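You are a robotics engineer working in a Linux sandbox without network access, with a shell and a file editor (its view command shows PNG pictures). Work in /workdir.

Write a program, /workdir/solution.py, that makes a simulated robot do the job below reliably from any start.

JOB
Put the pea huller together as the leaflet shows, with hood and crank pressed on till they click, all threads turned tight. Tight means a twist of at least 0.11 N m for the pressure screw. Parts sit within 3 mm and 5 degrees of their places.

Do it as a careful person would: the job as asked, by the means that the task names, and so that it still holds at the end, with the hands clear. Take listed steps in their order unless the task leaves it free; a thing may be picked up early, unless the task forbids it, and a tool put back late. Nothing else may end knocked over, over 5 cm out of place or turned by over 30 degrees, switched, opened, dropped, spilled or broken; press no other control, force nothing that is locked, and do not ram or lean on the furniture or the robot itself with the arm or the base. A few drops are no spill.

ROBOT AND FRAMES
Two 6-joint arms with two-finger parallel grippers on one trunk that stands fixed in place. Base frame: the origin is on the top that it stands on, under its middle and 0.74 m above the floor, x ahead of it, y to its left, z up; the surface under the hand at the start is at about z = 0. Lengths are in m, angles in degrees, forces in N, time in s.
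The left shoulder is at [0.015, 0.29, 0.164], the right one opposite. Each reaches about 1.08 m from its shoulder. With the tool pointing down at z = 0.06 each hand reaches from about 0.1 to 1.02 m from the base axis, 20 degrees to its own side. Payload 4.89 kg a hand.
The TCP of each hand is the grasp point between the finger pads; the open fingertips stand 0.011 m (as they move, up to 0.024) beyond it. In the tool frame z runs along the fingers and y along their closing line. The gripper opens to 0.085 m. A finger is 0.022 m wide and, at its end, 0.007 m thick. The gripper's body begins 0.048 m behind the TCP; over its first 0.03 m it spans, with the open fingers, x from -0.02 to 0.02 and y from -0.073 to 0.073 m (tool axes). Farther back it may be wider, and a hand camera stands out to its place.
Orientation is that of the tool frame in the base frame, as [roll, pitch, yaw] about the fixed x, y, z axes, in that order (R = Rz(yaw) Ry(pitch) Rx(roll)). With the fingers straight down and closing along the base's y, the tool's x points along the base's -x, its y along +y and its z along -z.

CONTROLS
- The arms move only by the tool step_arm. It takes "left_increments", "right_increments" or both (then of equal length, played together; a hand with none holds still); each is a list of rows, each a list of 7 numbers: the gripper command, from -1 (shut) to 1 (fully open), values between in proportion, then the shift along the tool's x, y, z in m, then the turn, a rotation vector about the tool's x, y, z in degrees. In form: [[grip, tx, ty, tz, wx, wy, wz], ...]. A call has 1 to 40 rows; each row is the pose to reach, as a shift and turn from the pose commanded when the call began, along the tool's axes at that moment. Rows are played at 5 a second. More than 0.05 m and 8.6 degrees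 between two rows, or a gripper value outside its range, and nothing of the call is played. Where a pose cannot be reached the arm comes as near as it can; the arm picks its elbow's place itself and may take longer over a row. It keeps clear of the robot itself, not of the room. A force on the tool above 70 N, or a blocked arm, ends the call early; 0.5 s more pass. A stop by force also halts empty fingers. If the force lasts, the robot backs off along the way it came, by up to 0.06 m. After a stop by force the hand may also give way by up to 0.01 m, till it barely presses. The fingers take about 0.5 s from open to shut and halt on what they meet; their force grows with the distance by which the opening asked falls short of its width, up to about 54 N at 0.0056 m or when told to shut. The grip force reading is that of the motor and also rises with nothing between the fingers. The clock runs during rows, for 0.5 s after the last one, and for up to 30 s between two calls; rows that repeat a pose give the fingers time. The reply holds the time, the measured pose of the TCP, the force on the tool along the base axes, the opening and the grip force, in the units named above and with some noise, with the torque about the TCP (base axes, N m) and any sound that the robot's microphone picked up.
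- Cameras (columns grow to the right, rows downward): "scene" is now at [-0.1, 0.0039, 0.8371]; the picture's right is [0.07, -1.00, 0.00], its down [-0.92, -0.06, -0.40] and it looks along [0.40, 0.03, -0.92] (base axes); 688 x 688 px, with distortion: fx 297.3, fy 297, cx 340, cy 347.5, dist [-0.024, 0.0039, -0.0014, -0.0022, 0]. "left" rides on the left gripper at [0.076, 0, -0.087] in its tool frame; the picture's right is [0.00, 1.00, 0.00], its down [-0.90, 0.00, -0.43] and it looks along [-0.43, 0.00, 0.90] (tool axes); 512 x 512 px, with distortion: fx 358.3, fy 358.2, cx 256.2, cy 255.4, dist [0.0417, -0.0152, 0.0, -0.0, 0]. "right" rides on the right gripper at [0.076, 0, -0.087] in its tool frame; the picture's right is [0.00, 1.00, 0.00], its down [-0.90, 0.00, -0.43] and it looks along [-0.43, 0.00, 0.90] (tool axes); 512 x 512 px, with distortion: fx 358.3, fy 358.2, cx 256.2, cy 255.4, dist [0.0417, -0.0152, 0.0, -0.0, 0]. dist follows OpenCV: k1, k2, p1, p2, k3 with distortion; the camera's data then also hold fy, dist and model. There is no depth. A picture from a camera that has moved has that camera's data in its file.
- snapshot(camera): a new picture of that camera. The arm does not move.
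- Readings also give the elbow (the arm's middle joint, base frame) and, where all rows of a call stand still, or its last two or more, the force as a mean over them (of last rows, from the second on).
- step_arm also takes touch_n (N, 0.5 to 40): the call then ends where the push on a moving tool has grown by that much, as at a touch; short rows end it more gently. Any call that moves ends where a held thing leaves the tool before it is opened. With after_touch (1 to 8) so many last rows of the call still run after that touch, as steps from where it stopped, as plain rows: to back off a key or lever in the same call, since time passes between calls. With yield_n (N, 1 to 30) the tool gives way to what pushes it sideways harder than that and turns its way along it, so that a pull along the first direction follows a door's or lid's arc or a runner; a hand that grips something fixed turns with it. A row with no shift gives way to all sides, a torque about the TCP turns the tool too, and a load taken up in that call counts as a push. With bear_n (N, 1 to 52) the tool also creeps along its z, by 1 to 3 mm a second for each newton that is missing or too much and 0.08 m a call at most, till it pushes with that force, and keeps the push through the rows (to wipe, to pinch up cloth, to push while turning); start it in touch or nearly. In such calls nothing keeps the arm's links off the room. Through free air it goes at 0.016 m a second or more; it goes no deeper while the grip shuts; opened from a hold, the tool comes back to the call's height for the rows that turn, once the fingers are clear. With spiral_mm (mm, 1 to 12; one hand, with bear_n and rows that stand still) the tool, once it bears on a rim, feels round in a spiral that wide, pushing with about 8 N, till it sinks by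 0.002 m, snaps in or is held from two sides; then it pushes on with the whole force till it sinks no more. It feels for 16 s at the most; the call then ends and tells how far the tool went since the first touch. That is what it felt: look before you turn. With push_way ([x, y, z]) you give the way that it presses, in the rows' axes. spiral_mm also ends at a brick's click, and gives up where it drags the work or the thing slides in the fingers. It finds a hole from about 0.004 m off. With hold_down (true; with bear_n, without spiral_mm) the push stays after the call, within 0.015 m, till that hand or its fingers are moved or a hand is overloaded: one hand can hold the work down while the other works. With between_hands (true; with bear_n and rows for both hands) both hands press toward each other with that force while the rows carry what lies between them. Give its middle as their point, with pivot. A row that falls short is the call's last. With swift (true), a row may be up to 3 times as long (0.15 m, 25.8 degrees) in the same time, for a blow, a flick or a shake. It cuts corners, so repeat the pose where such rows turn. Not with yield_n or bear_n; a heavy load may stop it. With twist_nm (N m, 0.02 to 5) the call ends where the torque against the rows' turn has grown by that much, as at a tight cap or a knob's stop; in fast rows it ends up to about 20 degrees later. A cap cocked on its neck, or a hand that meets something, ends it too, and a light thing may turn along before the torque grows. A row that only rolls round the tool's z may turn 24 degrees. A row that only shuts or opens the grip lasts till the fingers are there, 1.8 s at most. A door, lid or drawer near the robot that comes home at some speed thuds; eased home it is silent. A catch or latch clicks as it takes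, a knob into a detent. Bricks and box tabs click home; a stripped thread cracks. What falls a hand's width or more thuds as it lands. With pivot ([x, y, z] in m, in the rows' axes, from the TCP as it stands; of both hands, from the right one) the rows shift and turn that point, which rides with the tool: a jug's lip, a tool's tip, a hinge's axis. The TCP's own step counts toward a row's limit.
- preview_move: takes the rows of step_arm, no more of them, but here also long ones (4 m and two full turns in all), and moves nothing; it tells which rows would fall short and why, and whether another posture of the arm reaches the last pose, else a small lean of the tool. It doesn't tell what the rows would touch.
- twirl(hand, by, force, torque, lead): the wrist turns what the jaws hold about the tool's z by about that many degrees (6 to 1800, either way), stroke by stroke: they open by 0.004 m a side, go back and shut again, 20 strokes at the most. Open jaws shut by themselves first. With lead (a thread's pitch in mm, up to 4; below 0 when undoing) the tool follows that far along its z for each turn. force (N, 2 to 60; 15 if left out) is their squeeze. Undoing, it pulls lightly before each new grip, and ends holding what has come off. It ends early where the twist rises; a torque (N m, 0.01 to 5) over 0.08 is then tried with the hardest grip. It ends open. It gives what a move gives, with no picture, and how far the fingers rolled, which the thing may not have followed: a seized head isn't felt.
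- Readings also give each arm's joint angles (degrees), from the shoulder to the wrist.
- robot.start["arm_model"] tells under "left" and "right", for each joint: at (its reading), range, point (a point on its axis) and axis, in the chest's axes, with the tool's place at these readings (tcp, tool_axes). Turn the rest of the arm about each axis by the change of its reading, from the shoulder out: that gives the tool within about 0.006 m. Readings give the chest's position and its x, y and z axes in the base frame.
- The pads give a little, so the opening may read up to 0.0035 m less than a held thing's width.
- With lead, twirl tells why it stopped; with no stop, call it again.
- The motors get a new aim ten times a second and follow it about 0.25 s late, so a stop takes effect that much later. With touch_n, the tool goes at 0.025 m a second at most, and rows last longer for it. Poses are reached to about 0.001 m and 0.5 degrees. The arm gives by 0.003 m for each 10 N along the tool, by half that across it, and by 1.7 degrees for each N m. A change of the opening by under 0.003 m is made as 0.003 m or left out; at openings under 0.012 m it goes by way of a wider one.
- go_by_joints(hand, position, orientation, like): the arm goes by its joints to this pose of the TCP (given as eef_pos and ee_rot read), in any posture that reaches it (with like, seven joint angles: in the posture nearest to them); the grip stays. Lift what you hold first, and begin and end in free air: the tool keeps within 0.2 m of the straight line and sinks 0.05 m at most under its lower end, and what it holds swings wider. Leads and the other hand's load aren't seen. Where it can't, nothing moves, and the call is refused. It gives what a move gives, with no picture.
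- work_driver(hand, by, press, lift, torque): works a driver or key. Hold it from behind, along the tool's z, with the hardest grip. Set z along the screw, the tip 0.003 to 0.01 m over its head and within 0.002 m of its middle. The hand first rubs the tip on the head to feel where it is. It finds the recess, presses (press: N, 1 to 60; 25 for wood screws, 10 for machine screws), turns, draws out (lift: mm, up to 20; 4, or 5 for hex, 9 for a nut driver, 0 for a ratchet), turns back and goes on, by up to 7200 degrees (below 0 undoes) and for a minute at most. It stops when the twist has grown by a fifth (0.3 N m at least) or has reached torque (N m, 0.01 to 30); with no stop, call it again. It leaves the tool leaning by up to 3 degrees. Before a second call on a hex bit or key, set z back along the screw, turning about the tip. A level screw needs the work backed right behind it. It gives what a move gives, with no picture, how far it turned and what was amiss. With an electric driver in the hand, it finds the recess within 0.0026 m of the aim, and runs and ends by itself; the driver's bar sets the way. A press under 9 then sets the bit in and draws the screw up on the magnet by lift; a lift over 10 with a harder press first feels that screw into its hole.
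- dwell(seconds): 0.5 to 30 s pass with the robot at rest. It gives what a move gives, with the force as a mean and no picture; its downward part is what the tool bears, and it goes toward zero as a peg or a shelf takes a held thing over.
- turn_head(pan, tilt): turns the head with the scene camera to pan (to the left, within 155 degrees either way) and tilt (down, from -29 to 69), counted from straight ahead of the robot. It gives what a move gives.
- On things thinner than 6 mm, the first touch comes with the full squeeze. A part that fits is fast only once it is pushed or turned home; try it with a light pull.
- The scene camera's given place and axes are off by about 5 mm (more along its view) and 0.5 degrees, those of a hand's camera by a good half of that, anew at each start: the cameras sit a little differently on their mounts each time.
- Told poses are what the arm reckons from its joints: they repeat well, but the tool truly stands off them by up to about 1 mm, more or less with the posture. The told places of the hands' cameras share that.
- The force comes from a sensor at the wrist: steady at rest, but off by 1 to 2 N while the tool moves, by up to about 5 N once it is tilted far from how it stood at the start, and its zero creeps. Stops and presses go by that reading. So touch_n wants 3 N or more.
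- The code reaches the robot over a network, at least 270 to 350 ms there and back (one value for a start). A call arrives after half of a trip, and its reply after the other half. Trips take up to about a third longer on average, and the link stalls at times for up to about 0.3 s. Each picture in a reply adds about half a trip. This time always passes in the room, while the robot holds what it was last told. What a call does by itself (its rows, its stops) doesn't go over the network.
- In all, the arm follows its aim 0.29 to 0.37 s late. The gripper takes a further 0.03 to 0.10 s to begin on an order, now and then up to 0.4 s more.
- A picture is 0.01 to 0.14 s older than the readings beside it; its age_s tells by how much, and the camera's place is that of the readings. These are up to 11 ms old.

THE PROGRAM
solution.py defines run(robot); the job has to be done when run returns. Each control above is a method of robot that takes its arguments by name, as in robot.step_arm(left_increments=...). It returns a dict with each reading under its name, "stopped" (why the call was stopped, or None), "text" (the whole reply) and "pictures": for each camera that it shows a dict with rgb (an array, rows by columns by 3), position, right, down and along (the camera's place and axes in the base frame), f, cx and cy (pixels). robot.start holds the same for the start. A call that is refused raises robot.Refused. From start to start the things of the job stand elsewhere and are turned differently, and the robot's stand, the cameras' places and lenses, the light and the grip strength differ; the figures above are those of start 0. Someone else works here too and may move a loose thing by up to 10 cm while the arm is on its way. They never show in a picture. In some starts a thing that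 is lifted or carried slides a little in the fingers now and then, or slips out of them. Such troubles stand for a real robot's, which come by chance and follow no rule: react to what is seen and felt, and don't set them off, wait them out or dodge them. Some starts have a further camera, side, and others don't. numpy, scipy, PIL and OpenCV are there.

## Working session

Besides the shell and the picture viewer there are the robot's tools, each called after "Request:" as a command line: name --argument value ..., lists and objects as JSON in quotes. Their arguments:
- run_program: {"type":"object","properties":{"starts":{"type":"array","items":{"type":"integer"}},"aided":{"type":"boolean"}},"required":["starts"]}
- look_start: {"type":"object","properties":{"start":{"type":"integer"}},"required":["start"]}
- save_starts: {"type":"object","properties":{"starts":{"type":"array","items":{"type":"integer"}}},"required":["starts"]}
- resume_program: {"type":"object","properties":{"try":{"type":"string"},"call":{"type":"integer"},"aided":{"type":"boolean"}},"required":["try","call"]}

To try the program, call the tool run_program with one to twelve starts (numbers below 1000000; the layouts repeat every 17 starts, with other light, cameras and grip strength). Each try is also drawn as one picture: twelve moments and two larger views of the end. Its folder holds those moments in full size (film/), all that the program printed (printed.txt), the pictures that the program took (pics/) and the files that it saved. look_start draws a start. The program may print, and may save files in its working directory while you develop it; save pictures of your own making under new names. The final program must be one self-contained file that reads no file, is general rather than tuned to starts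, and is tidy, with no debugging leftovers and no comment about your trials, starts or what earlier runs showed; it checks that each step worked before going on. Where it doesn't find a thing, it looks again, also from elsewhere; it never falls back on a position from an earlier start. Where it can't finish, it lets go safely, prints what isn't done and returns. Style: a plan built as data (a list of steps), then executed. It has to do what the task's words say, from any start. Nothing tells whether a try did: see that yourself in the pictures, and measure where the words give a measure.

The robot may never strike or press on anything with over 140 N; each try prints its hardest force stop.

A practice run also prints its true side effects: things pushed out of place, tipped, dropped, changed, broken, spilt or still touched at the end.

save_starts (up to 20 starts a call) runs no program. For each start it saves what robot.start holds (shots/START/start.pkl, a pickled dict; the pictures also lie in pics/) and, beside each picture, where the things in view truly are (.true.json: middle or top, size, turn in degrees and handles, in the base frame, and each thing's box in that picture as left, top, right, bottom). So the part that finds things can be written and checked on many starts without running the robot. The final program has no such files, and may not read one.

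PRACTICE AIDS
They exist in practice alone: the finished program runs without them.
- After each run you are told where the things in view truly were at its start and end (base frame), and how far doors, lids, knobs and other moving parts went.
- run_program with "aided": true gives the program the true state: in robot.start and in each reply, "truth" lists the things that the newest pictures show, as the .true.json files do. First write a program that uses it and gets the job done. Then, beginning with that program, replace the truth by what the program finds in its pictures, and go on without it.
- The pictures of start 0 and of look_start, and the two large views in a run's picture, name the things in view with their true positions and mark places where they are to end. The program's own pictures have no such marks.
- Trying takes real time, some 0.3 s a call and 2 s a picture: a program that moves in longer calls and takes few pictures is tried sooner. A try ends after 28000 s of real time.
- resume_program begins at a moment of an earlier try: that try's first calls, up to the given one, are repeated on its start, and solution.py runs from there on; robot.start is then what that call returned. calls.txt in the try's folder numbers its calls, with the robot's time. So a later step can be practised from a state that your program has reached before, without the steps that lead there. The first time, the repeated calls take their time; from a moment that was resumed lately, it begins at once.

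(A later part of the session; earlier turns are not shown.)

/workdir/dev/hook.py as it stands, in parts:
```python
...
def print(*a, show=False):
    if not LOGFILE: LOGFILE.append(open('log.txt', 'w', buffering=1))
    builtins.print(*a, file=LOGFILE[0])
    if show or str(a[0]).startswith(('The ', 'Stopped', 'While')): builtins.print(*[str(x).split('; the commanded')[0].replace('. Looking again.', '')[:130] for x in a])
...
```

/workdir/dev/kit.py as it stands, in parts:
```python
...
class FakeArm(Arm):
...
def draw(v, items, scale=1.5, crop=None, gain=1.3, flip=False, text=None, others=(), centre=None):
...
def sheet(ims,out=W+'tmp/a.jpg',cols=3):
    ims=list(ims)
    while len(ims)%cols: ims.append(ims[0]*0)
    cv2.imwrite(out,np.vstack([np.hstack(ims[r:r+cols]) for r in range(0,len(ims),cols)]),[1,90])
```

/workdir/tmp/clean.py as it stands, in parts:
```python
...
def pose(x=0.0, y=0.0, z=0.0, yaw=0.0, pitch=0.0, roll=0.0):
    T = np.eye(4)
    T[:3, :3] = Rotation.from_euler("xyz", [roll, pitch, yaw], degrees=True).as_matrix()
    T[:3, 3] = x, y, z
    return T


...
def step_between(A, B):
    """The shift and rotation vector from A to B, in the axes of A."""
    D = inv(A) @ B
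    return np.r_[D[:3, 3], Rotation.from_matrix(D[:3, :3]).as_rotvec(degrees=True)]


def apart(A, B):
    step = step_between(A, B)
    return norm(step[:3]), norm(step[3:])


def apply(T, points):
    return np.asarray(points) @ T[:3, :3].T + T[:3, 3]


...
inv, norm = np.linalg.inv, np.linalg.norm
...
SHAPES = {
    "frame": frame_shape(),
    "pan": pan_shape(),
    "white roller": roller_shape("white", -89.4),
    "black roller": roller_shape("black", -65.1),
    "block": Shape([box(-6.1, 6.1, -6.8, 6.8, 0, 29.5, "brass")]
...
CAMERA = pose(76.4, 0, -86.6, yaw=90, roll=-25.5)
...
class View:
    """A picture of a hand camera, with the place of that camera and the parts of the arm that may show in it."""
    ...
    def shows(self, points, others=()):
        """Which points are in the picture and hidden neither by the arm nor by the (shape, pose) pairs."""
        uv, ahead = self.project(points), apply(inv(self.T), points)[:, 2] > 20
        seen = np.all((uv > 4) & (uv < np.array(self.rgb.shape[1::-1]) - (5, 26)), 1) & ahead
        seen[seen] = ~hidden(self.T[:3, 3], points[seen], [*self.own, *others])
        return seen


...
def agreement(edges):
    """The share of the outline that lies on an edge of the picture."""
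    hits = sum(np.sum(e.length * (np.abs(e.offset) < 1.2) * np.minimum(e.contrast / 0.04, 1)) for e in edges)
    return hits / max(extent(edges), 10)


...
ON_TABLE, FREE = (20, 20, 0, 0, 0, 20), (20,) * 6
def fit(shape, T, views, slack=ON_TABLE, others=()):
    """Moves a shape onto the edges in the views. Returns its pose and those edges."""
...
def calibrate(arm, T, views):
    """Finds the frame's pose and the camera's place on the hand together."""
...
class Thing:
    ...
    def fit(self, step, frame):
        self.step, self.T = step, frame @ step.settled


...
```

Request:
run_program --starts '[79,80,81,82,83,84,85,86,87,88,89,90]'

```text
start 79: the program ran to its end; ended at 1862 s after 813 calls; force stops 0; side effects: none; picture: runs/032_start79/film.png
truly, at the start (base frame, m): pea pan middle [0.188, 0.253, 0.018], turned 64.0 degrees; white drive roller middle [0.246, -0.185, 0.023], turned 71.0 degrees; black rubber roller middle [0.31, -0.176, 0.023], turned 13.0 degrees; bearing block middle [0.356, -0.317, 0.015], turned 111.0 degrees; bearing block middle [0.048, -0.225, 0.015], turned 86.0 degrees; feed chute middle [0.033, 0.131, 0.019], turned -68.0 degrees; huller hood middle [0.344, 0.449, 0.013], turned -14.0 degrees; pressure screw middle [0.346, -0.37, 0.014], turned 128.0 degrees; pressure screw middle [0.424, -0.206, 0.014], turned -88.0 degrees; huller crank middle [0.092, -0.139, 0.01], turned -1.0 degrees; huller leaflet middle [0.539, 0.07, 0.133], turned -97.0 degrees; roller rest middle [0.278, -0.175, 0.007], turned -93.0 degrees
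truly, at the end (base frame, m): pea pan middle [0.153, 0.051, 0.026], turned -90.0 degrees; white drive roller middle [0.24, 0.039, 0.08], turned 0.0 degrees; black rubber roller middle [0.24, 0.051, 0.11], turned -180.0 degrees; bearing block middle [0.24, -0.006, 0.131], turned 90.0 degrees; feed chute middle [0.185, 0.05, 0.086], turned -90.0 degrees; huller hood middle [0.24, 0.05, 0.141], turned -90.0 degrees; pressure screw middle [0.24, -0.007, 0.161], turned -155.0 degrees; pressure screw middle [0.24, 0.107, 0.161], turned -48.0 degrees; huller crank middle [0.24, -0.057, 0.052], turned 1.0 degrees
The black roller: it slipped out of the fingers. Looking again.
The black roller: the fingers met something on their way down. Looking again.
The block: it slipped out of the fingers. Looking again.
The block: it slipped out of the fingers. Looking again.
The chute: it slipped out of the fingers. Looking again.
The crank: it slipped out of the fingers. Looking again.
The crank: it slipped out of the fingers. Looking again.
The huller is put together: hood and crank have clicked, and both screws are tight.

start 80: the program ran to its end; ended at 1019 s after 440 calls; force stops 0; side effects: none; picture: runs/032_start80/film.png
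truly, at the start (base frame, m): pea pan middle [0.248, 0.067, 0.018], turned 7.0 degrees; white drive roller middle [0.198, -0.333, 0.023], turned 73.0 degrees; black rubber roller middle [0.262, -0.323, 0.023], turned 14.0 degrees; bearing block middle [0.331, -0.361, 0.015], turned -159.0 degrees; bearing block middle [0.331, -0.418, 0.015], turned -150.0 degrees; feed chute middle [0.063, 0.262, 0.019], turned 127.0 degrees; huller hood middle [0.21, 0.309, 0.013], turned -115.0 degrees; pressure screw middle [0.325, -0.205, 0.014], turned -69.0 degrees; pressure screw middle [0.271, -0.111, 0.014], turned -92.0 degrees; huller crank middle [0.003, -0.261, 0.01], turned 11.0 degrees; huller leaflet middle [0.514, -0.129, 0.133], turned -92.0 degrees
truly, at the end (base frame, m): pea pan middle [0.103, -0.1, 0.026], turned -90.0 degrees; white drive roller middle [0.19, -0.111, 0.08], turned -180.0 degrees; black rubber roller middle [0.19, -0.099, 0.11], turned 0.0 degrees; bearing block middle [0.19, -0.156, 0.131], turned -90.0 degrees; feed chute middle [0.135, -0.1, 0.086], turned -90.0 degrees; huller hood middle [0.19, -0.1, 0.141], turned -90.0 degrees; pressure screw middle [0.19, -0.157, 0.161], turned -63.0 degrees; pressure screw middle [0.19, -0.043, 0.161], turned 2.0 degrees; huller crank middle [0.19, -0.207, 0.052], turned 4.0 degrees
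The huller is put together: hood and crank have clicked, and both screws are tight.

start 81: the program ran to its end; ended at 1092 s after 463 calls; force stops 0; side effects: none; picture: runs/032_start81/film.png
truly, at the start (base frame, m): pea pan middle [0.137, 0.2, 0.018], turned 108.0 degrees; white drive roller middle [0.329, -0.155, 0.023], turned 77.0 degrees; black rubber roller middle [0.393, -0.139, 0.023], turned 18.0 degrees; bearing block middle [0.43, -0.279, 0.015], turned 53.0 degrees; bearing block middle [0.183, -0.285, 0.015], turned -11.0 degrees; feed chute middle [0.246, 0.42, 0.019], turned -122.0 degrees; huller hood middle [0.395, 0.372, 0.013], turned 73.0 degrees; pressure screw middle [0.37, 0.066, 0.014], turned 98.0 degrees; pressure screw middle [0.125, -0.225, 0.014], turned 71.0 degrees; huller crank middle [0.137, -0.059, 0.01], turned -25.0 degrees; huller leaflet middle [0.579, 0.013, 0.133], turned -91.0 degrees; roller rest middle [0.361, -0.141, 0.007], turned -87.0 degrees
truly, at the end (base frame, m): pea pan middle [0.204, 0.05, 0.026], turned -90.0 degrees; white drive roller middle [0.291, 0.039, 0.08], turned 180.0 degrees; black rubber roller middle [0.29, 0.05, 0.11], turned 0.0 degrees; bearing block middle [0.29, -0.007, 0.131], turned 90.0 degrees; feed chute middle [0.235, 0.05, 0.086], turned -90.0 degrees; huller hood middle [0.29, 0.05, 0.141], turned -90.0 degrees; pressure screw middle [0.29, -0.007, 0.161], turned 32.0 degrees; pressure screw middle [0.29, 0.107, 0.161], turned 130.0 degrees; huller crank middle [0.29, -0.057, 0.052], turned 179.0 degrees
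The huller is put together: hood and crank have clicked, and both screws are tight.

start 82: the program ran to its end; ended at 1045 s after 463 calls; force stops 0; side effects: none; picture: runs/032_start82/film.png
truly, at the start (base frame, m): pea pan middle [0.238, 0.193, 0.018], turned 56.0 degrees; white drive roller middle [0.287, -0.186, 0.023], turned 76.0 degrees; black rubber roller middle [0.351, -0.171, 0.023], turned 17.0 degrees; bearing block middle [0.351, 0.134, 0.015], turned 144.0 degrees; bearing block middle [0.338, -0.058, 0.015], turned -97.0 degrees; feed chute middle [0.203, 0.347, 0.019], turned -22.0 degrees; huller hood middle [0.383, 0.353, 0.013], turned 140.0 degrees; pressure screw middle [0.195, -0.392, 0.014], turned -62.0 degrees; pressure screw middle [0.466, -0.203, 0.014], turned 113.0 degrees; huller crank middle [0.114, -0.062, 0.01], turned -31.0 degrees; huller leaflet middle [0.541, 0.053, 0.133], turned -88.0 degrees; roller rest middle [0.319, -0.172, 0.007], turned -88.0 degrees; screw holder middle [0.315, -0.315, 0.009], turned 0.0 degrees
truly, at the end (base frame, m): pea pan middle [0.203, 0.049, 0.026], turned -90.0 degrees; white drive roller middle [0.29, 0.039, 0.08], turned 180.0 degrees; feed chute middle [0.235, 0.05, 0.086], turned -90.0 degrees; huller hood middle [0.29, 0.05, 0.141], turned 90.0 degrees; pressure screw middle [0.29, -0.007, 0.161], turned 31.0 degrees; pressure screw middle [0.29, 0.107, 0.161], turned 157.0 degrees; huller crank middle [0.29, -0.057, 0.053], turned 180.0 degrees
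The white roller: it may lie another way round. Looking again.
The huller is put together: hood and crank have clicked, and both screws are tight.

start 83: the program ran to its end; ended at 942 s after 412 calls; force stops 0; side effects: none; picture: runs/032_start83/film.png
truly, at the start (base frame, m): pea pan middle [0.375, 0.222, 0.018], turned -16.0 degrees; white drive roller middle [0.297, -0.115, 0.023], turned 76.0 degrees; black rubber roller middle [0.36, -0.101, 0.023], turned 17.0 degrees; bearing block middle [0.169, -0.133, 0.015], turned -153.0 degrees; bearing block middle [0.405, 0.023, 0.015], turned 23.0 degrees; feed chute middle [0.377, 0.439, 0.019], turned -74.0 degrees; huller hood middle [0.099, 0.222, 0.013], turned 53.0 degrees; pressure screw middle [0.46, -0.302, 0.014], turned 152.0 degrees; pressure screw middle [0.493, -0.164, 0.014], turned 95.0 degrees; huller crank middle [0.112, -0.039, 0.01], turned 19.0 degrees; huller leaflet middle [0.599, 0.085, 0.133], turned -92.0 degrees; roller rest middle [0.328, -0.102, 0.007], turned -89.0 degrees; screw holder middle [0.315, -0.265, 0.009], turned 0.0 degrees
truly, at the end (base frame, m): pea pan middle [0.203, 0.1, 0.026], turned -90.0 degrees; white drive roller middle [0.29, 0.089, 0.08], turned 180.0 degrees; black rubber roller middle [0.29, 0.101, 0.11], turned 0.0 degrees; bearing block middle [0.29, 0.157, 0.131], turned -90.0 degrees; bearing block middle [0.29, 0.044, 0.131], turned 90.0 degrees; feed chute middle [0.235, 0.1, 0.086], turned -90.0 degrees; huller hood middle [0.29, 0.1, 0.141], turned 90.0 degrees; pressure screw middle [0.29, 0.043, 0.161], turned -146.0 degrees; pressure screw middle [0.29, 0.157, 0.161], turned 132.0 degrees; huller crank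 middle [0.29, -0.007, 0.052], turned 180.0 degrees
The huller is put together: hood and crank have clicked, and both screws are tight.

start 84: the program ran to its end; ended at 1259 s after 533 calls; force stops 0; side effects: none; picture: runs/032_start84/film.png
truly, at the start (base frame, m): pea pan middle [0.238, 0.056, 0.018], turned -87.0 degrees; white drive roller middle [0.284, -0.327, 0.023], turned 72.0 degrees; black rubber roller middle [0.348, -0.318, 0.023], turned 13.0 degrees; bearing block middle [0.398, -0.102, 0.015], turned -37.0 degrees; bearing block middle [0.474, -0.314, 0.015], turned 123.0 degrees; feed chute middle [0.105, 0.261, 0.019], turned -56.0 degrees; huller hood middle [0.331, 0.315, 0.013], turned 99.0 degrees; pressure screw middle [0.417, -0.191, 0.014], turned -168.0 degrees; huller crank middle [0.102, -0.198, 0.01], turned 1.0 degrees; huller leaflet middle [0.596, -0.033, 0.133], turned -90.0 degrees; screw holder middle [0.315, -0.465, 0.009], turned 0.0 degrees; roller rest middle [0.316, -0.317, 0.007], turned -92.0 degrees
truly, at the end (base frame, m): pea pan middle [0.203, -0.099, 0.026], turned -90.0 degrees; white drive roller middle [0.291, -0.111, 0.08], turned -180.0 degrees; feed chute middle [0.235, -0.1, 0.086], turned -90.0 degrees; huller hood middle [0.29, -0.1, 0.141], turned 90.0 degrees; pressure screw middle [0.29, -0.043, 0.161], turned -157.0 degrees; pressure screw middle [0.29, -0.157, 0.161], turned -71.0 degrees; huller crank middle [0.29, -0.207, 0.052], turned 179.0 degrees
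The pan: it slipped out of the fingers. Looking again.
The crank: it has turned in the fingers. Looking again.
The crank: it slipped out of the fingers. Looking again.
The huller is put together: hood and crank have clicked, and both screws are tight.

start 85: the program ran to its end; ended at 1218 s after 513 calls; force stops 0; side effects: none; picture: runs/032_start85/film.png
truly, at the start (base frame, m): pea pan middle [0.246, 0.16, 0.018], turned -86.0 degrees; white drive roller middle [0.299, -0.25, 0.023], turned 70.0 degrees; black rubber roller middle [0.364, -0.243, 0.023], turned 11.0 degrees; bearing block middle [0.428, -0.282, 0.015], turned -21.0 degrees; feed chute middle [0.262, 0.349, 0.019], turned 98.0 degrees; huller hood middle [0.392, 0.342, 0.013], turned 86.0 degrees; pressure screw middle [0.081, -0.276, 0.014], turned -21.0 degrees; pressure screw middle [0.441, -0.356, 0.014], turned 170.0 degrees; huller crank middle [0.159, -0.176, 0.01], turned 15.0 degrees; huller leaflet middle [0.56, 0.096, 0.133], turned -89.0 degrees; screw holder middle [0.315, -0.365, 0.009], turned 0.0 degrees; roller rest middle [0.332, -0.24, 0.007], turned -94.0 degrees
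truly, at the end (base frame, m): pea pan middle [0.203, 0.0, 0.026], turned -90.0 degrees; white drive roller middle [0.29, -0.011, 0.08], turned 180.0 degrees; black rubber roller middle [0.29, 0.001, 0.11], turned 0.0 degrees; feed chute middle [0.235, 0.0, 0.086], turned -90.0 degrees; huller hood middle [0.29, 0.0, 0.141], turned -90.0 degrees; pressure screw middle [0.29, 0.057, 0.161], turned 33.0 degrees; pressure screw middle [0.29, -0.057, 0.161], turned -135.0 degrees; huller crank middle [0.29, -0.107, 0.052], turned 180.0 degrees
The chute: it slipped out of the fingers. Looking again.
The chute: it slipped out of the fingers. Looking again.
The huller is put together: hood and crank have clicked, and both screws are tight.

start 86: the program ran to its end; ended at 1158 s after 497 calls; force stops 0; side effects: none; picture: runs/032_start86/film.png
truly, at the start (base frame, m): pea pan middle [0.33, 0.078, 0.018], turned -16.0 degrees; white drive roller middle [0.288, -0.322, 0.023], turned 74.0 degrees; black rubber roller middle [0.352, -0.31, 0.023], turned 15.0 degrees; bearing block middle [0.393, -0.084, 0.015], turned 57.0 degrees; bearing block middle [0.402, -0.594, 0.015], turned 31.0 degrees; feed chute middle [0.141, 0.117, 0.019], turned -23.0 degrees; huller hood middle [0.444, 0.263, 0.013], turned 2.0 degrees; pressure screw middle [0.436, -0.292, 0.014], turned -29.0 degrees; pressure screw middle [0.351, -0.576, 0.014], turned 169.0 degrees; huller crank middle [0.08, -0.186, 0.01], turned 34.0 degrees; huller leaflet middle [0.609, -0.069, 0.133], turned -102.0 degrees; roller rest middle [0.32, -0.31, 0.007], turned -90.0 degrees
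truly, at the end (base frame, m): pea pan middle [0.204, -0.1, 0.026], turned -90.0 degrees; white drive roller middle [0.291, -0.111, 0.08], turned -180.0 degrees; feed chute middle [0.235, -0.1, 0.086], turned -90.0 degrees; huller hood middle [0.29, -0.1, 0.141], turned -90.0 degrees; pressure screw middle [0.29, -0.157, 0.161], turned 3.0 degrees; pressure screw middle [0.29, -0.043, 0.161], turned -84.0 degrees; huller crank middle [0.29, -0.207, 0.052], turned 178.0 degrees
The block: it slipped out of the fingers. Looking again.
The block: it does not lie where it was seen. Looking again.
The huller is put together: hood and crank have clicked, and both screws are tight.

start 87: the program ran to its end; ended at 1021 s after 436 calls; force stops 0; side effects: none; picture: runs/032_start87/film.png
truly, at the start (base frame, m): pea pan middle [0.358, 0.135, 0.018], turned 160.0 degrees; white drive roller middle [0.305, -0.269, 0.023], turned 64.0 degrees; black rubber roller middle [0.371, -0.268, 0.023], turned 5.0 degrees; bearing block middle [0.406, -0.078, 0.015], turned -5.0 degrees; bearing block middle [0.471, -0.335, 0.015], turned -57.0 degrees; feed chute middle [0.199, 0.158, 0.019], turned -154.0 degrees; huller hood middle [0.351, 0.272, 0.013], turned 177.0 degrees; pressure screw middle [0.186, -0.144, 0.014], turned 174.0 degrees; pressure screw middle [0.392, -0.496, 0.014], turned 142.0 degrees; huller crank middle [0.114, -0.22, 0.01], turned 5.0 degrees; huller leaflet middle [0.604, -0.053, 0.133], turned -80.0 degrees
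truly, at the end (base frame, m): pea pan middle [0.203, -0.051, 0.026], turned -90.0 degrees; white drive roller middle [0.291, -0.061, 0.08], turned -180.0 degrees; black rubber roller middle [0.29, -0.049, 0.11], turned 0.0 degrees; bearing block middle [0.29, -0.106, 0.131], turned 90.0 degrees; bearing block middle [0.29, 0.007, 0.131], turned -90.0 degrees; feed chute middle [0.235, -0.05, 0.086], turned -90.0 degrees; huller hood middle [0.29, -0.05, 0.141], turned -90.0 degrees; pressure screw middle [0.29, -0.107, 0.161], turned 111.0 degrees; pressure screw middle [0.29, 0.007, 0.161], turned -119.0 degrees; huller crank middle [0.29, -0.157, 0.052], turned 179.0 degrees
The huller is put together: hood and crank have clicked, and both screws are tight.

start 88: the program ran to its end; ended at 1033 s after 446 calls; force stops 0; side effects: none; picture: runs/032_start88/film.png
truly, at the start (base frame, m): pea pan middle [0.125, 0.176, 0.018], turned 167.0 degrees; white drive roller middle [0.288, -0.239, 0.023], turned 68.0 degrees; black rubber roller middle [0.353, -0.234, 0.023], turned 9.0 degrees; bearing block middle [0.116, -0.077, 0.015], turned 162.0 degrees; bearing block middle [0.221, -0.26, 0.015], turned -19.0 degrees; feed chute middle [0.274, 0.214, 0.019], turned -4.0 degrees; huller hood middle [0.434, 0.352, 0.013], turned 38.0 degrees; pressure screw middle [0.46, -0.174, 0.014], turned 159.0 degrees; pressure screw middle [0.343, -0.428, 0.014], turned 7.0 degrees; huller crank middle [0.144, -0.164, 0.01], turned -9.0 degrees; huller leaflet middle [0.617, 0.003, 0.133], turned -96.0 degrees; screw holder middle [0.315, -0.365, 0.009], turned 0.0 degrees; roller rest middle [0.321, -0.231, 0.007], turned -96.0 degrees
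truly, at the end (base frame, m): pea pan middle [0.203, 0.001, 0.026], turned -91.0 degrees; white drive roller middle [0.291, -0.011, 0.08], turned -180.0 degrees; feed chute middle [0.235, 0.0, 0.086], turned -90.0 degrees; huller hood middle [0.29, 0.0, 0.141], turned -90.0 degrees; pressure screw middle [0.29, -0.057, 0.161], turned 156.0 degrees; pressure screw middle [0.29, 0.057, 0.161], turned 88.0 degrees; huller crank middle [0.291, -0.107, 0.052], turned 172.0 degrees
The huller is put together: hood and crank have clicked, and both screws are tight.

start 89: the program ran to its end; ended at 1040 s after 426 calls; force stops 0; side effects: none; picture: runs/032_start89/film.png
truly, at the start (base frame, m): pea pan middle [0.26, 0.168, 0.018], turned -25.0 degrees; white drive roller middle [0.302, -0.198, 0.023], turned 77.0 degrees; black rubber roller middle [0.365, -0.183, 0.023], turned 18.0 degrees; bearing block middle [0.465, -0.271, 0.015], turned -55.0 degrees; bearing block middle [0.212, -0.423, 0.015], turned 64.0 degrees; feed chute middle [0.037, 0.272, 0.019], turned -18.0 degrees; huller hood middle [0.353, 0.382, 0.013], turned 99.0 degrees; pressure screw middle [0.459, -0.386, 0.014], turned -66.0 degrees; pressure screw middle [0.118, -0.188, 0.014], turned -159.0 degrees; huller crank middle [0.203, -0.169, 0.01], turned -18.0 degrees; huller leaflet middle [0.592, 0.021, 0.133], turned -88.0 degrees; screw holder middle [0.315, -0.365, 0.009], turned 0.0 degrees; roller rest middle [0.333, -0.184, 0.007], turned -87.0 degrees
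truly, at the end (base frame, m): pea pan middle [0.204, 0.0, 0.026], turned -90.0 degrees; white drive roller middle [0.29, -0.011, 0.08], turned -180.0 degrees; feed chute middle [0.235, 0.0, 0.086], turned -90.0 degrees; huller hood middle [0.29, 0.0, 0.141], turned -90.0 degrees; pressure screw middle [0.29, 0.057, 0.161], turned -3.0 degrees; pressure screw middle [0.29, -0.057, 0.161], turned -133.0 degrees; huller crank middle [0.29, -0.107, 0.052], turned 179.0 degrees
The huller is put together: hood and crank have clicked, and both screws are tight.

start 90: the program ran to its end; ended at 1026 s after 419 calls; force stops 0; side effects: none; picture: runs/032_start90/film.png
truly, at the start (base frame, m): pea pan middle [0.286, 0.11, 0.018], turned 28.0 degrees; white drive roller middle [0.3, -0.348, 0.023], turned 71.0 degrees; black rubber roller middle [0.364, -0.34, 0.023], turned 12.0 degrees; bearing block middle [0.466, -0.29, 0.015], turned -3.0 degrees; feed chute middle [0.089, 0.168, 0.019], turned -75.0 degrees; huller hood middle [0.354, 0.242, 0.013], turned 5.0 degrees; pressure screw middle [0.352, -0.217, 0.014], turned 25.0 degrees; pressure screw middle [0.083, -0.066, 0.014], turned 60.0 degrees; huller crank middle [0.216, -0.254, 0.01], turned 0.0 degrees; huller leaflet middle [0.577, 0.006, 0.133], turned -86.0 degrees; screw holder middle [0.315, -0.465, 0.009], turned 0.0 degrees; roller rest middle [0.333, -0.338, 0.007], turned -93.0 degrees
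truly, at the end (base frame, m): pea pan middle [0.202, -0.1, 0.026], turned -90.0 degrees; white drive roller middle [0.291, -0.111, 0.08], turned -180.0 degrees; feed chute middle [0.235, -0.1, 0.086], turned -90.0 degrees; huller hood middle [0.29, -0.1, 0.141], turned 90.0 degrees; pressure screw middle [0.29, -0.157, 0.161], turned 65.0 degrees; pressure screw middle [0.29, -0.043, 0.161], turned 33.0 degrees; huller crank middle [0.29, -0.207, 0.052], turned 179.0 degrees
The huller is put together: hood and crank have clicked, and both screws are tight.
```

```bash
cd /workdir; cmp solution.py runs/032_start88/solution.py && cmp solution.py tmp/clean.py && echo same; ls runs/032_start88/pics | tail -14; ls runs/032_start88/film; cat runs/032_start*/printed.txt | sort | uniq -c | sort -rn; grep -l "slipped" runs/032_start*/printed.txt; cat dev/kit.py | head -60
```

```text
same
444_left.json
444_left.png
449_left.json
449_left.png
453_left.json
453_left.png
476_left.json
476_left.png
481_left.json
481_left.png
486_left.json
486_left.png
490_left.json
490_left.png
00_0s.png
01_32s.png
02_78s.png
03_108s.png
04_167s.png
05_235s.png
06_296s.png
07_417s.png
08_518s.png
09_640s.png
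10_954s.png
11_1033s.png
     12 The huller is put together: hood and crank have clicked, and both screws are tight.
      3 The crank: it slipped out of the fingers. Looking again.
      3 The chute: it slipped out of the fingers. Looking again.
      3 The block: it slipped out of the fingers. Looking again.
      1 The white roller: it may lie another way round. Looking again.
      1 The pan: it slipped out of the fingers. Looking again.
      1 The crank: it has turned in the fingers. Looking again.
      1 The block: it does not lie where it was seen. Looking again.
      1 The black roller: the fingers met something on their way down. Looking again.
      1 The black roller: it slipped out of the fingers. Looking again.
runs/032_start79/printed.txt
runs/032_start84/printed.txt
runs/032_start85/printed.txt
runs/032_start86/printed.txt
import sys, os, glob, pickle
W='/workdir/'
exec(''.join(open(W+f'src/{n}.py').read() for n in ('s1_geometry','s2_shapes','s3_vision')+(('s4_finding',) if os.path.exists(W+'src/s4_finding.py') else ())))
np.set_printoptions(precision=2, suppress=True, linewidth=200)
exec(open(W+'src/s5_arm.py').read())
class FakeArm(Arm):
    def __init__(s, opening=85, side='right'):
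        s.opening=opening; s.side=side; s.sign, s.shoulder = 1 if side == "left" else -1, SHOULDERS[side]
def draw(v, items, scale=1.5, crop=None, gain=1.3, flip=False, text=None, others=(), centre=None):
    img=cv2.resize(np.clip(v.rgb[:,:,::-1]*gain,0,255).astype(np.uint8),None,fx=scale,fy=scale,interpolation=cv2.INTER_CUBIC)
    allp=[]
    for k,it in enumerate(items):
        sh,T=it[:2]; col=it[2] if len(it)>2 else (255,0,255)
        idx=sh.outline(apply(inv(T),v.T[:3,3])); P=apply(T,sh.points[idx]); allp.append(v.project(P))
        P=P[v.shows(apply(T,sh.points[idx]+0.7*sh.outward[idx]),others)]
        for p in (v.project(P)+0.5)*scale-0.5: cv2.circle(img,(int(round(p[0]*8)),int(round(p[1]*8))),6,col,-1,cv2.LINE_AA,3)
    if crop:
        uv=allp[0] if centre is None else np.array([centre]); c=((uv.min(0)+uv.max(0))/2).clip(0,511)*scale
        img=cv2.getRectSubPix(img,crop,(float(int(c[0]))+0.5,float(int(c[1]))+0.5))
    if flip: img=np.ascontiguousarray(img[::-1,::-1])
    if text: cv2.putText(img,text,(4,14),0,0.45,(0,255,255),1,cv2.LINE_AA)
    return img
def sheet(ims,out=W+'tmp/a.jpg',cols=3):
    ims=list(ims)
    while len(ims)%cols: ims.append(ims[0]*0)
    cv2.imwrite(out,np.vstack([np.hstack(ims[r:r+cols]) for r in range(0,len(ims),cols)]),[1,90])
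```

View /workdir/runs/032_start88/film.png

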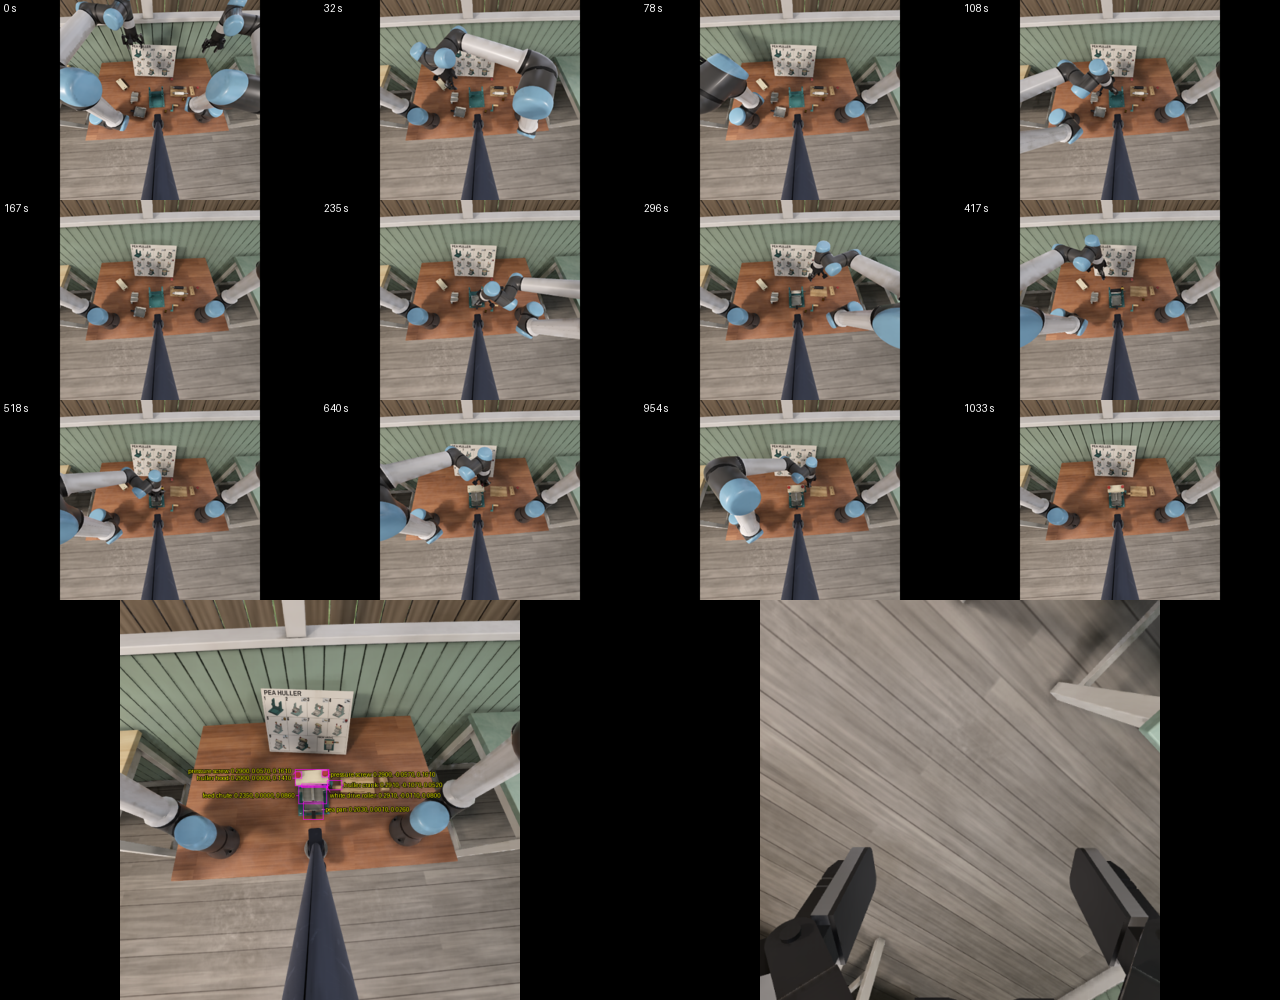

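```bash
cd /workdir/dev; export OMP_NUM_THREADS=1 OPENBLAS_NUM_THREADS=1; head -c 600 ../runs/032_start88/pics/490_left.json; echo; cat > endcheck.py <<'E'
from kit import *
import json
FR={79:(240,50),80:(190,-100),81:(290,50),82:(290,50),83:(290,100),84:(290,-100),85:(290,0),86:(290,-100),87:(290,-50),88:(290,0),89:(290,0),90:(290,-100)}
def load(f):
    pic=json.load(open(f[:-3]+'json')); pic=pic.get('camera',pic) if isinstance(pic.get('camera'),dict) else pic
    pic['rgb']=cv2.imread(f)[:,:,::-1].copy()
    a=FakeArm(85,'left' if 'left' in os.path.basename(f) else 'right'); C=np.eye(4); C[:3,:3]=Rotation.from_matrix(np.c_[pic['right'],pic['down'],pic['along']]).as_matrix(); C[:3,3]=np.array(pic['position'])*1000
    a.T=C@inv(CAMERA); a.mount=CAMERA
    return View(pic,a)
ims=[]
for s,xy in FR.items():
    fs=sorted(glob.glob(W+f'runs/032_start{s}/pics/*.png'), key=lambda f:int(os.path.basename(f).split('_')[0]))[-6:]
    F=pose(*xy); seat=F@pose(0,-71,80,pitch=90); others=[(SHAPES['frame'],F),(SHAPES['hood'],F@pose(0,0,128))]
    vs=[load(f) for f in fs]
    vs=[v for v in vs if v.shows(apply(seat,SHAPES['crank'].points),others).mean()>0.4 and v.hand[2,3]>105]
    T,e=fit(SHAPES['crank'],seat,vs,FREE,others)
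    print(s,len(vs),'shift,turn',step_between(seat,T),'angle %.1f agree %.2f'%(apart(seat,T)[1],agreement(e)))
    if s==88: ims=[draw(v,[(SHAPES['crank'],T)],1.2,flip=True,others=others) for v in vs[-4:]]
sheet(ims,cols=len(ims))
E
python3 endcheck.py
```

```text
{"position": [0.4692, -0.0179, 0.3965], "right": [-0.0006, -1.0, 0.0055], "down": [-0.7588, 0.0041, 0.6513], "along": [-0.6513, -0.0038, -0.7588], "f": 358.3, "cx": 256.2, "cy": 255.4, "fy": 358.2, "dist": [0.0417, -0.0152, 0.0, -0.0, 0], "model": "radial", "age_s": 0.033}
79 5 shift,turn [-2.86  2.2   2.45 -0.11 -0.58 -1.12] angle 1.3 agree 0.52
80 4 shift,turn [ 0.4  -0.29  2.26 -1.48  1.29  0.43] angle 2.0 agree 0.58
81 4 shift,turn [ 4.92 -0.33  0.63  0.27 -0.07 -0.39] angle 0.5 agree 0.62
82 5 shift,turn [ 1.91 -0.64  0.77 -0.88  2.25 -0.51] angle 2.5 agree 0.58
83 5 shift,turn [-3.7   0.53  1.42  0.21  1.1  -1.42] angle 1.8 agree 0.55
84 5 shift,turn [ 0.04 -1.7  -0.03 -0.31 -3.52  6.72] angle 7.6 agree 0.42
85 6 shift,turn [-2.61 -3.41  2.11 -1.36  1.78 -0.5 ] angle 2.3 agree 0.54
86 5 shift,turn [ 2.16 -0.41 -1.78 -0.08  0.22 -1.53] angle 1.5 agree 0.52
87 5 shift,turn [-0.64 -0.48  0.04  0.5   0.67 -0.99] angle 1.3 agree 0.57
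88 5 shift,turn [ 4.96  0.86  1.12 -0.03  0.12 -1.1 ] angle 1.1 agree 0.55
89 5 shift,turn [ 6.91 -1.29 -1.33 -0.12  0.72 -0.93] angle 1.2 agree 0.47
90 5 shift,turn [-7.54  0.45  0.96 -0.42  1.2  -0.23] angle 1.3 agree 0.52
```

View /workdir/runs/032_start79/film.png

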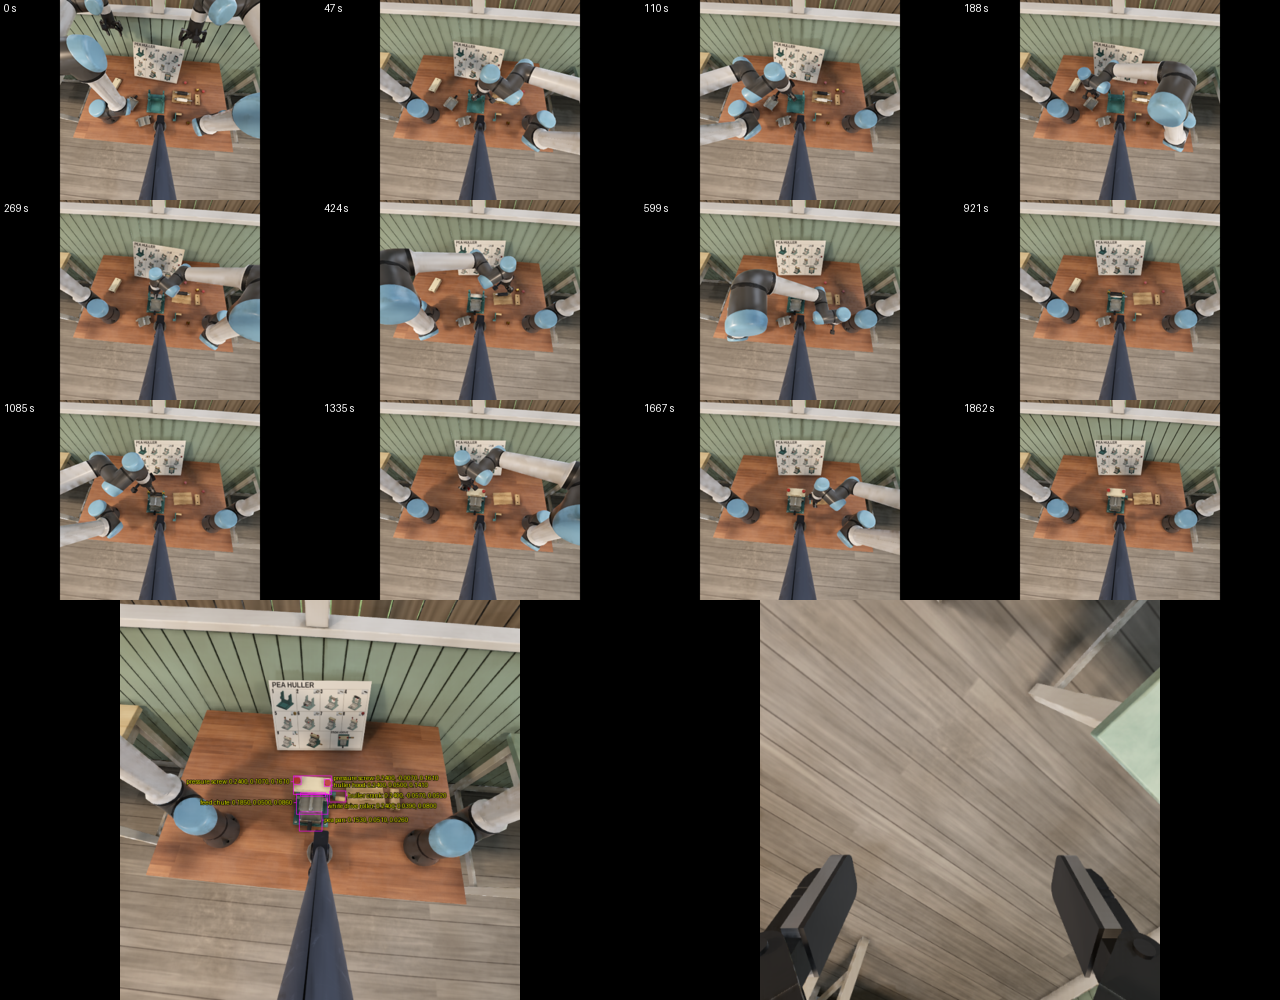

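```bash
cd /workdir/dev; export OMP_NUM_THREADS=1 OPENBLAS_NUM_THREADS=1; cat > endcheck.py <<'E'
from kit import *
import json
FR={79:(240,50),80:(190,-100),81:(290,50),82:(290,50),83:(290,100),84:(290,-100),85:(290,0),86:(290,-100),87:(290,-50),88:(290,0),89:(290,0),90:(290,-100)}
def load(f, arms):
    pic=json.load(open(f[:-3]+'json')); pic['rgb']=cv2.imread(f)[:,:,::-1].copy()
    a=arms['left' if 'left' in os.path.basename(f) else 'right']; C=np.eye(4); C[:3,:3]=Rotation.from_matrix(np.c_[pic['right'],pic['down'],pic['along']]).as_matrix(); C[:3,3]=np.array(pic['position'])*1000
    a.T=C@inv(CAMERA)
    return View(pic,a)
ims=[]
for s,xy in FR.items():
    arms={k:FakeArm(85,k) for k in ('left','right')}
    for a in arms.values(): a.mount=CAMERA
    fs=sorted([f for f in glob.glob(W+f'runs/032_start{s}/pics/*.png') if ('left' in f or 'right' in f)], key=lambda f:int(os.path.basename(f).split('_')[0]))
    F=pose(*xy); early=[load(f,arms) for f in fs[:22] if not os.path.basename(f).startswith('000')]
    ag=[calibrate(a,F,[v for v in early if v.arm is a and v.shows(apply(F,SHAPES['frame'].points)).mean()>0.7])[1] for a in arms.values()]
    seat=F@pose(0,-71,80,pitch=90); others=[(SHAPES['frame'],F),(SHAPES['hood'],F@pose(0,0,128))]
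    vs=[load(f,arms) for f in fs[-4:]]
    T,e=fit(SHAPES['crank'],seat,vs,FREE,others)
    print(s,np.array(ag),'off %.1f mm, %.1f deg, agree %.2f'%(*apart(seat,T),agreement(e)))
    if s in (84,88): ims+=[draw(v,[(SHAPES['crank'],T)],0.9,flip=True,others=others,text=str(s)) for v in vs]
sheet(ims,cols=4)
E
python3 endcheck.py
```

```text
79 [0.9 0.9] off 0.4 mm, 1.0 deg, agree 0.87
80 [0.89 0.87] off 0.9 mm, 0.3 deg, agree 0.89
81 [0.89 0.89] off 1.1 mm, 0.4 deg, agree 0.86
82 [0.88 0.83] off 0.6 mm, 1.8 deg, agree 0.88
83 [0.88 0.87] off 0.5 mm, 1.2 deg, agree 0.85
84 [0.89 0.9 ] off 1.7 mm, 1.5 deg, agree 0.84
85 [0.87 0.89] off 1.3 mm, 1.2 deg, agree 0.86
86 [0.9  0.86] off 1.7 mm, 0.5 deg, agree 0.85
87 [0.9  0.86] off 1.1 mm, 0.8 deg, agree 0.83
88 [0.88 0.81] off 1.3 mm, 0.4 deg, agree 0.85
89 [0.88 0.88] off 0.7 mm, 0.7 deg, agree 0.85
90 [0.89 0.86] off 1.2 mm, 0.8 deg, agree 0.86
```

View /workdir/tmp/a.jpg

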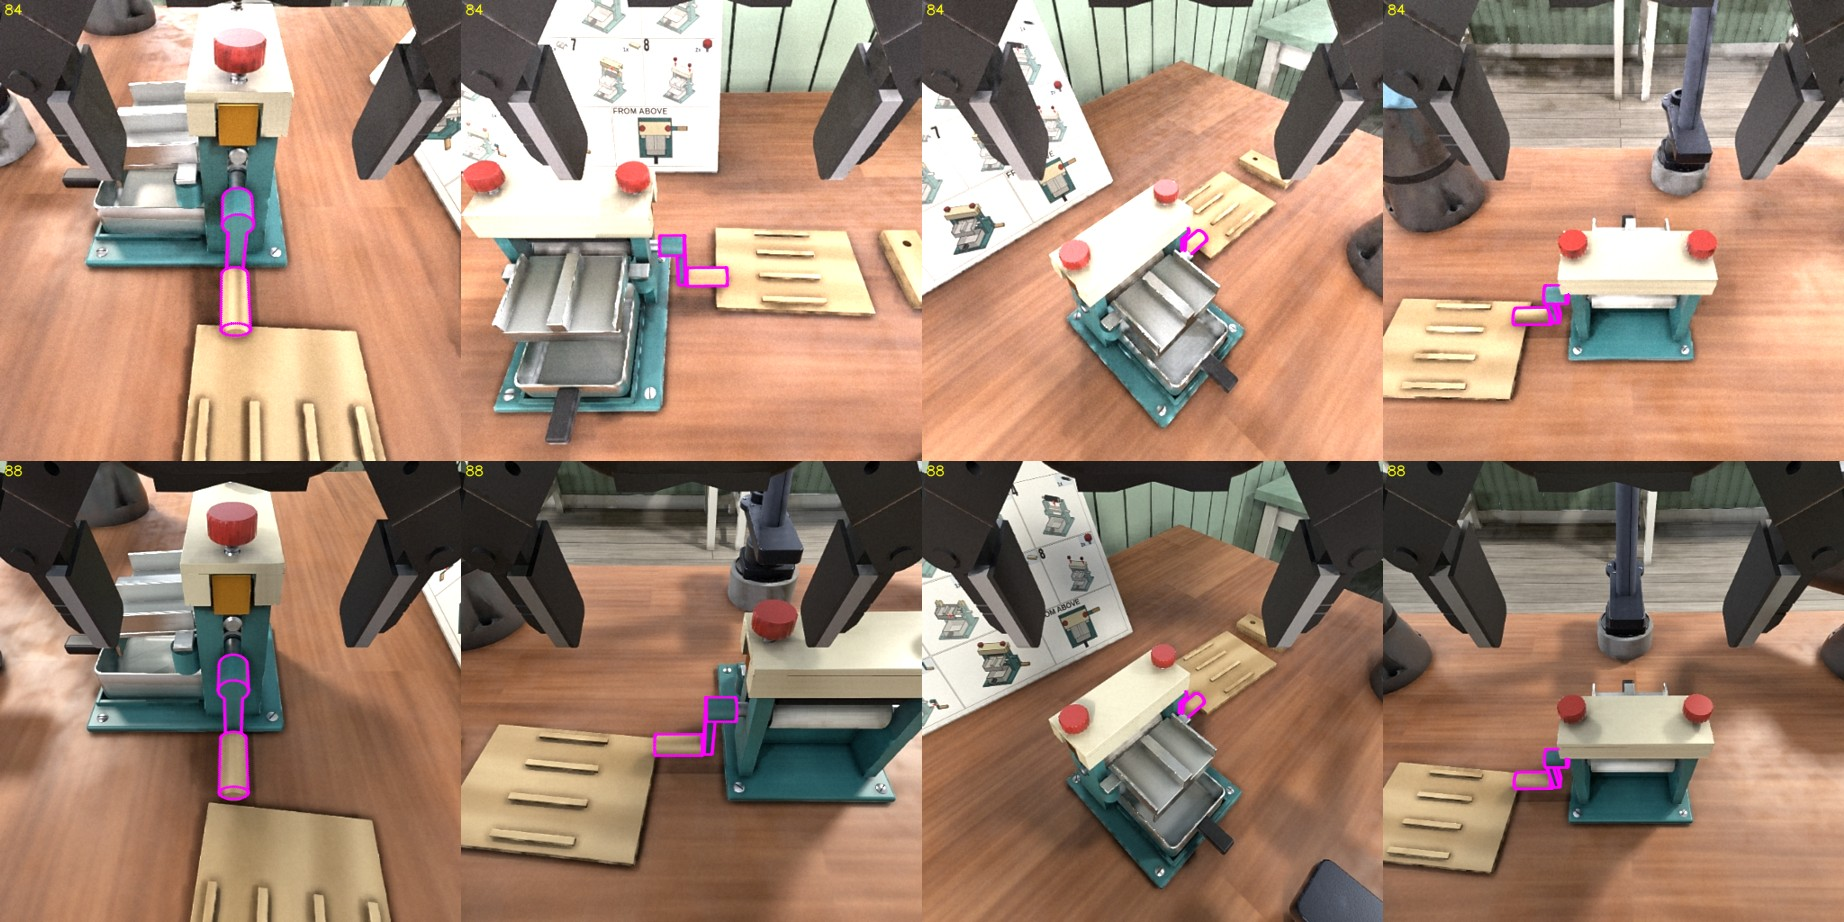

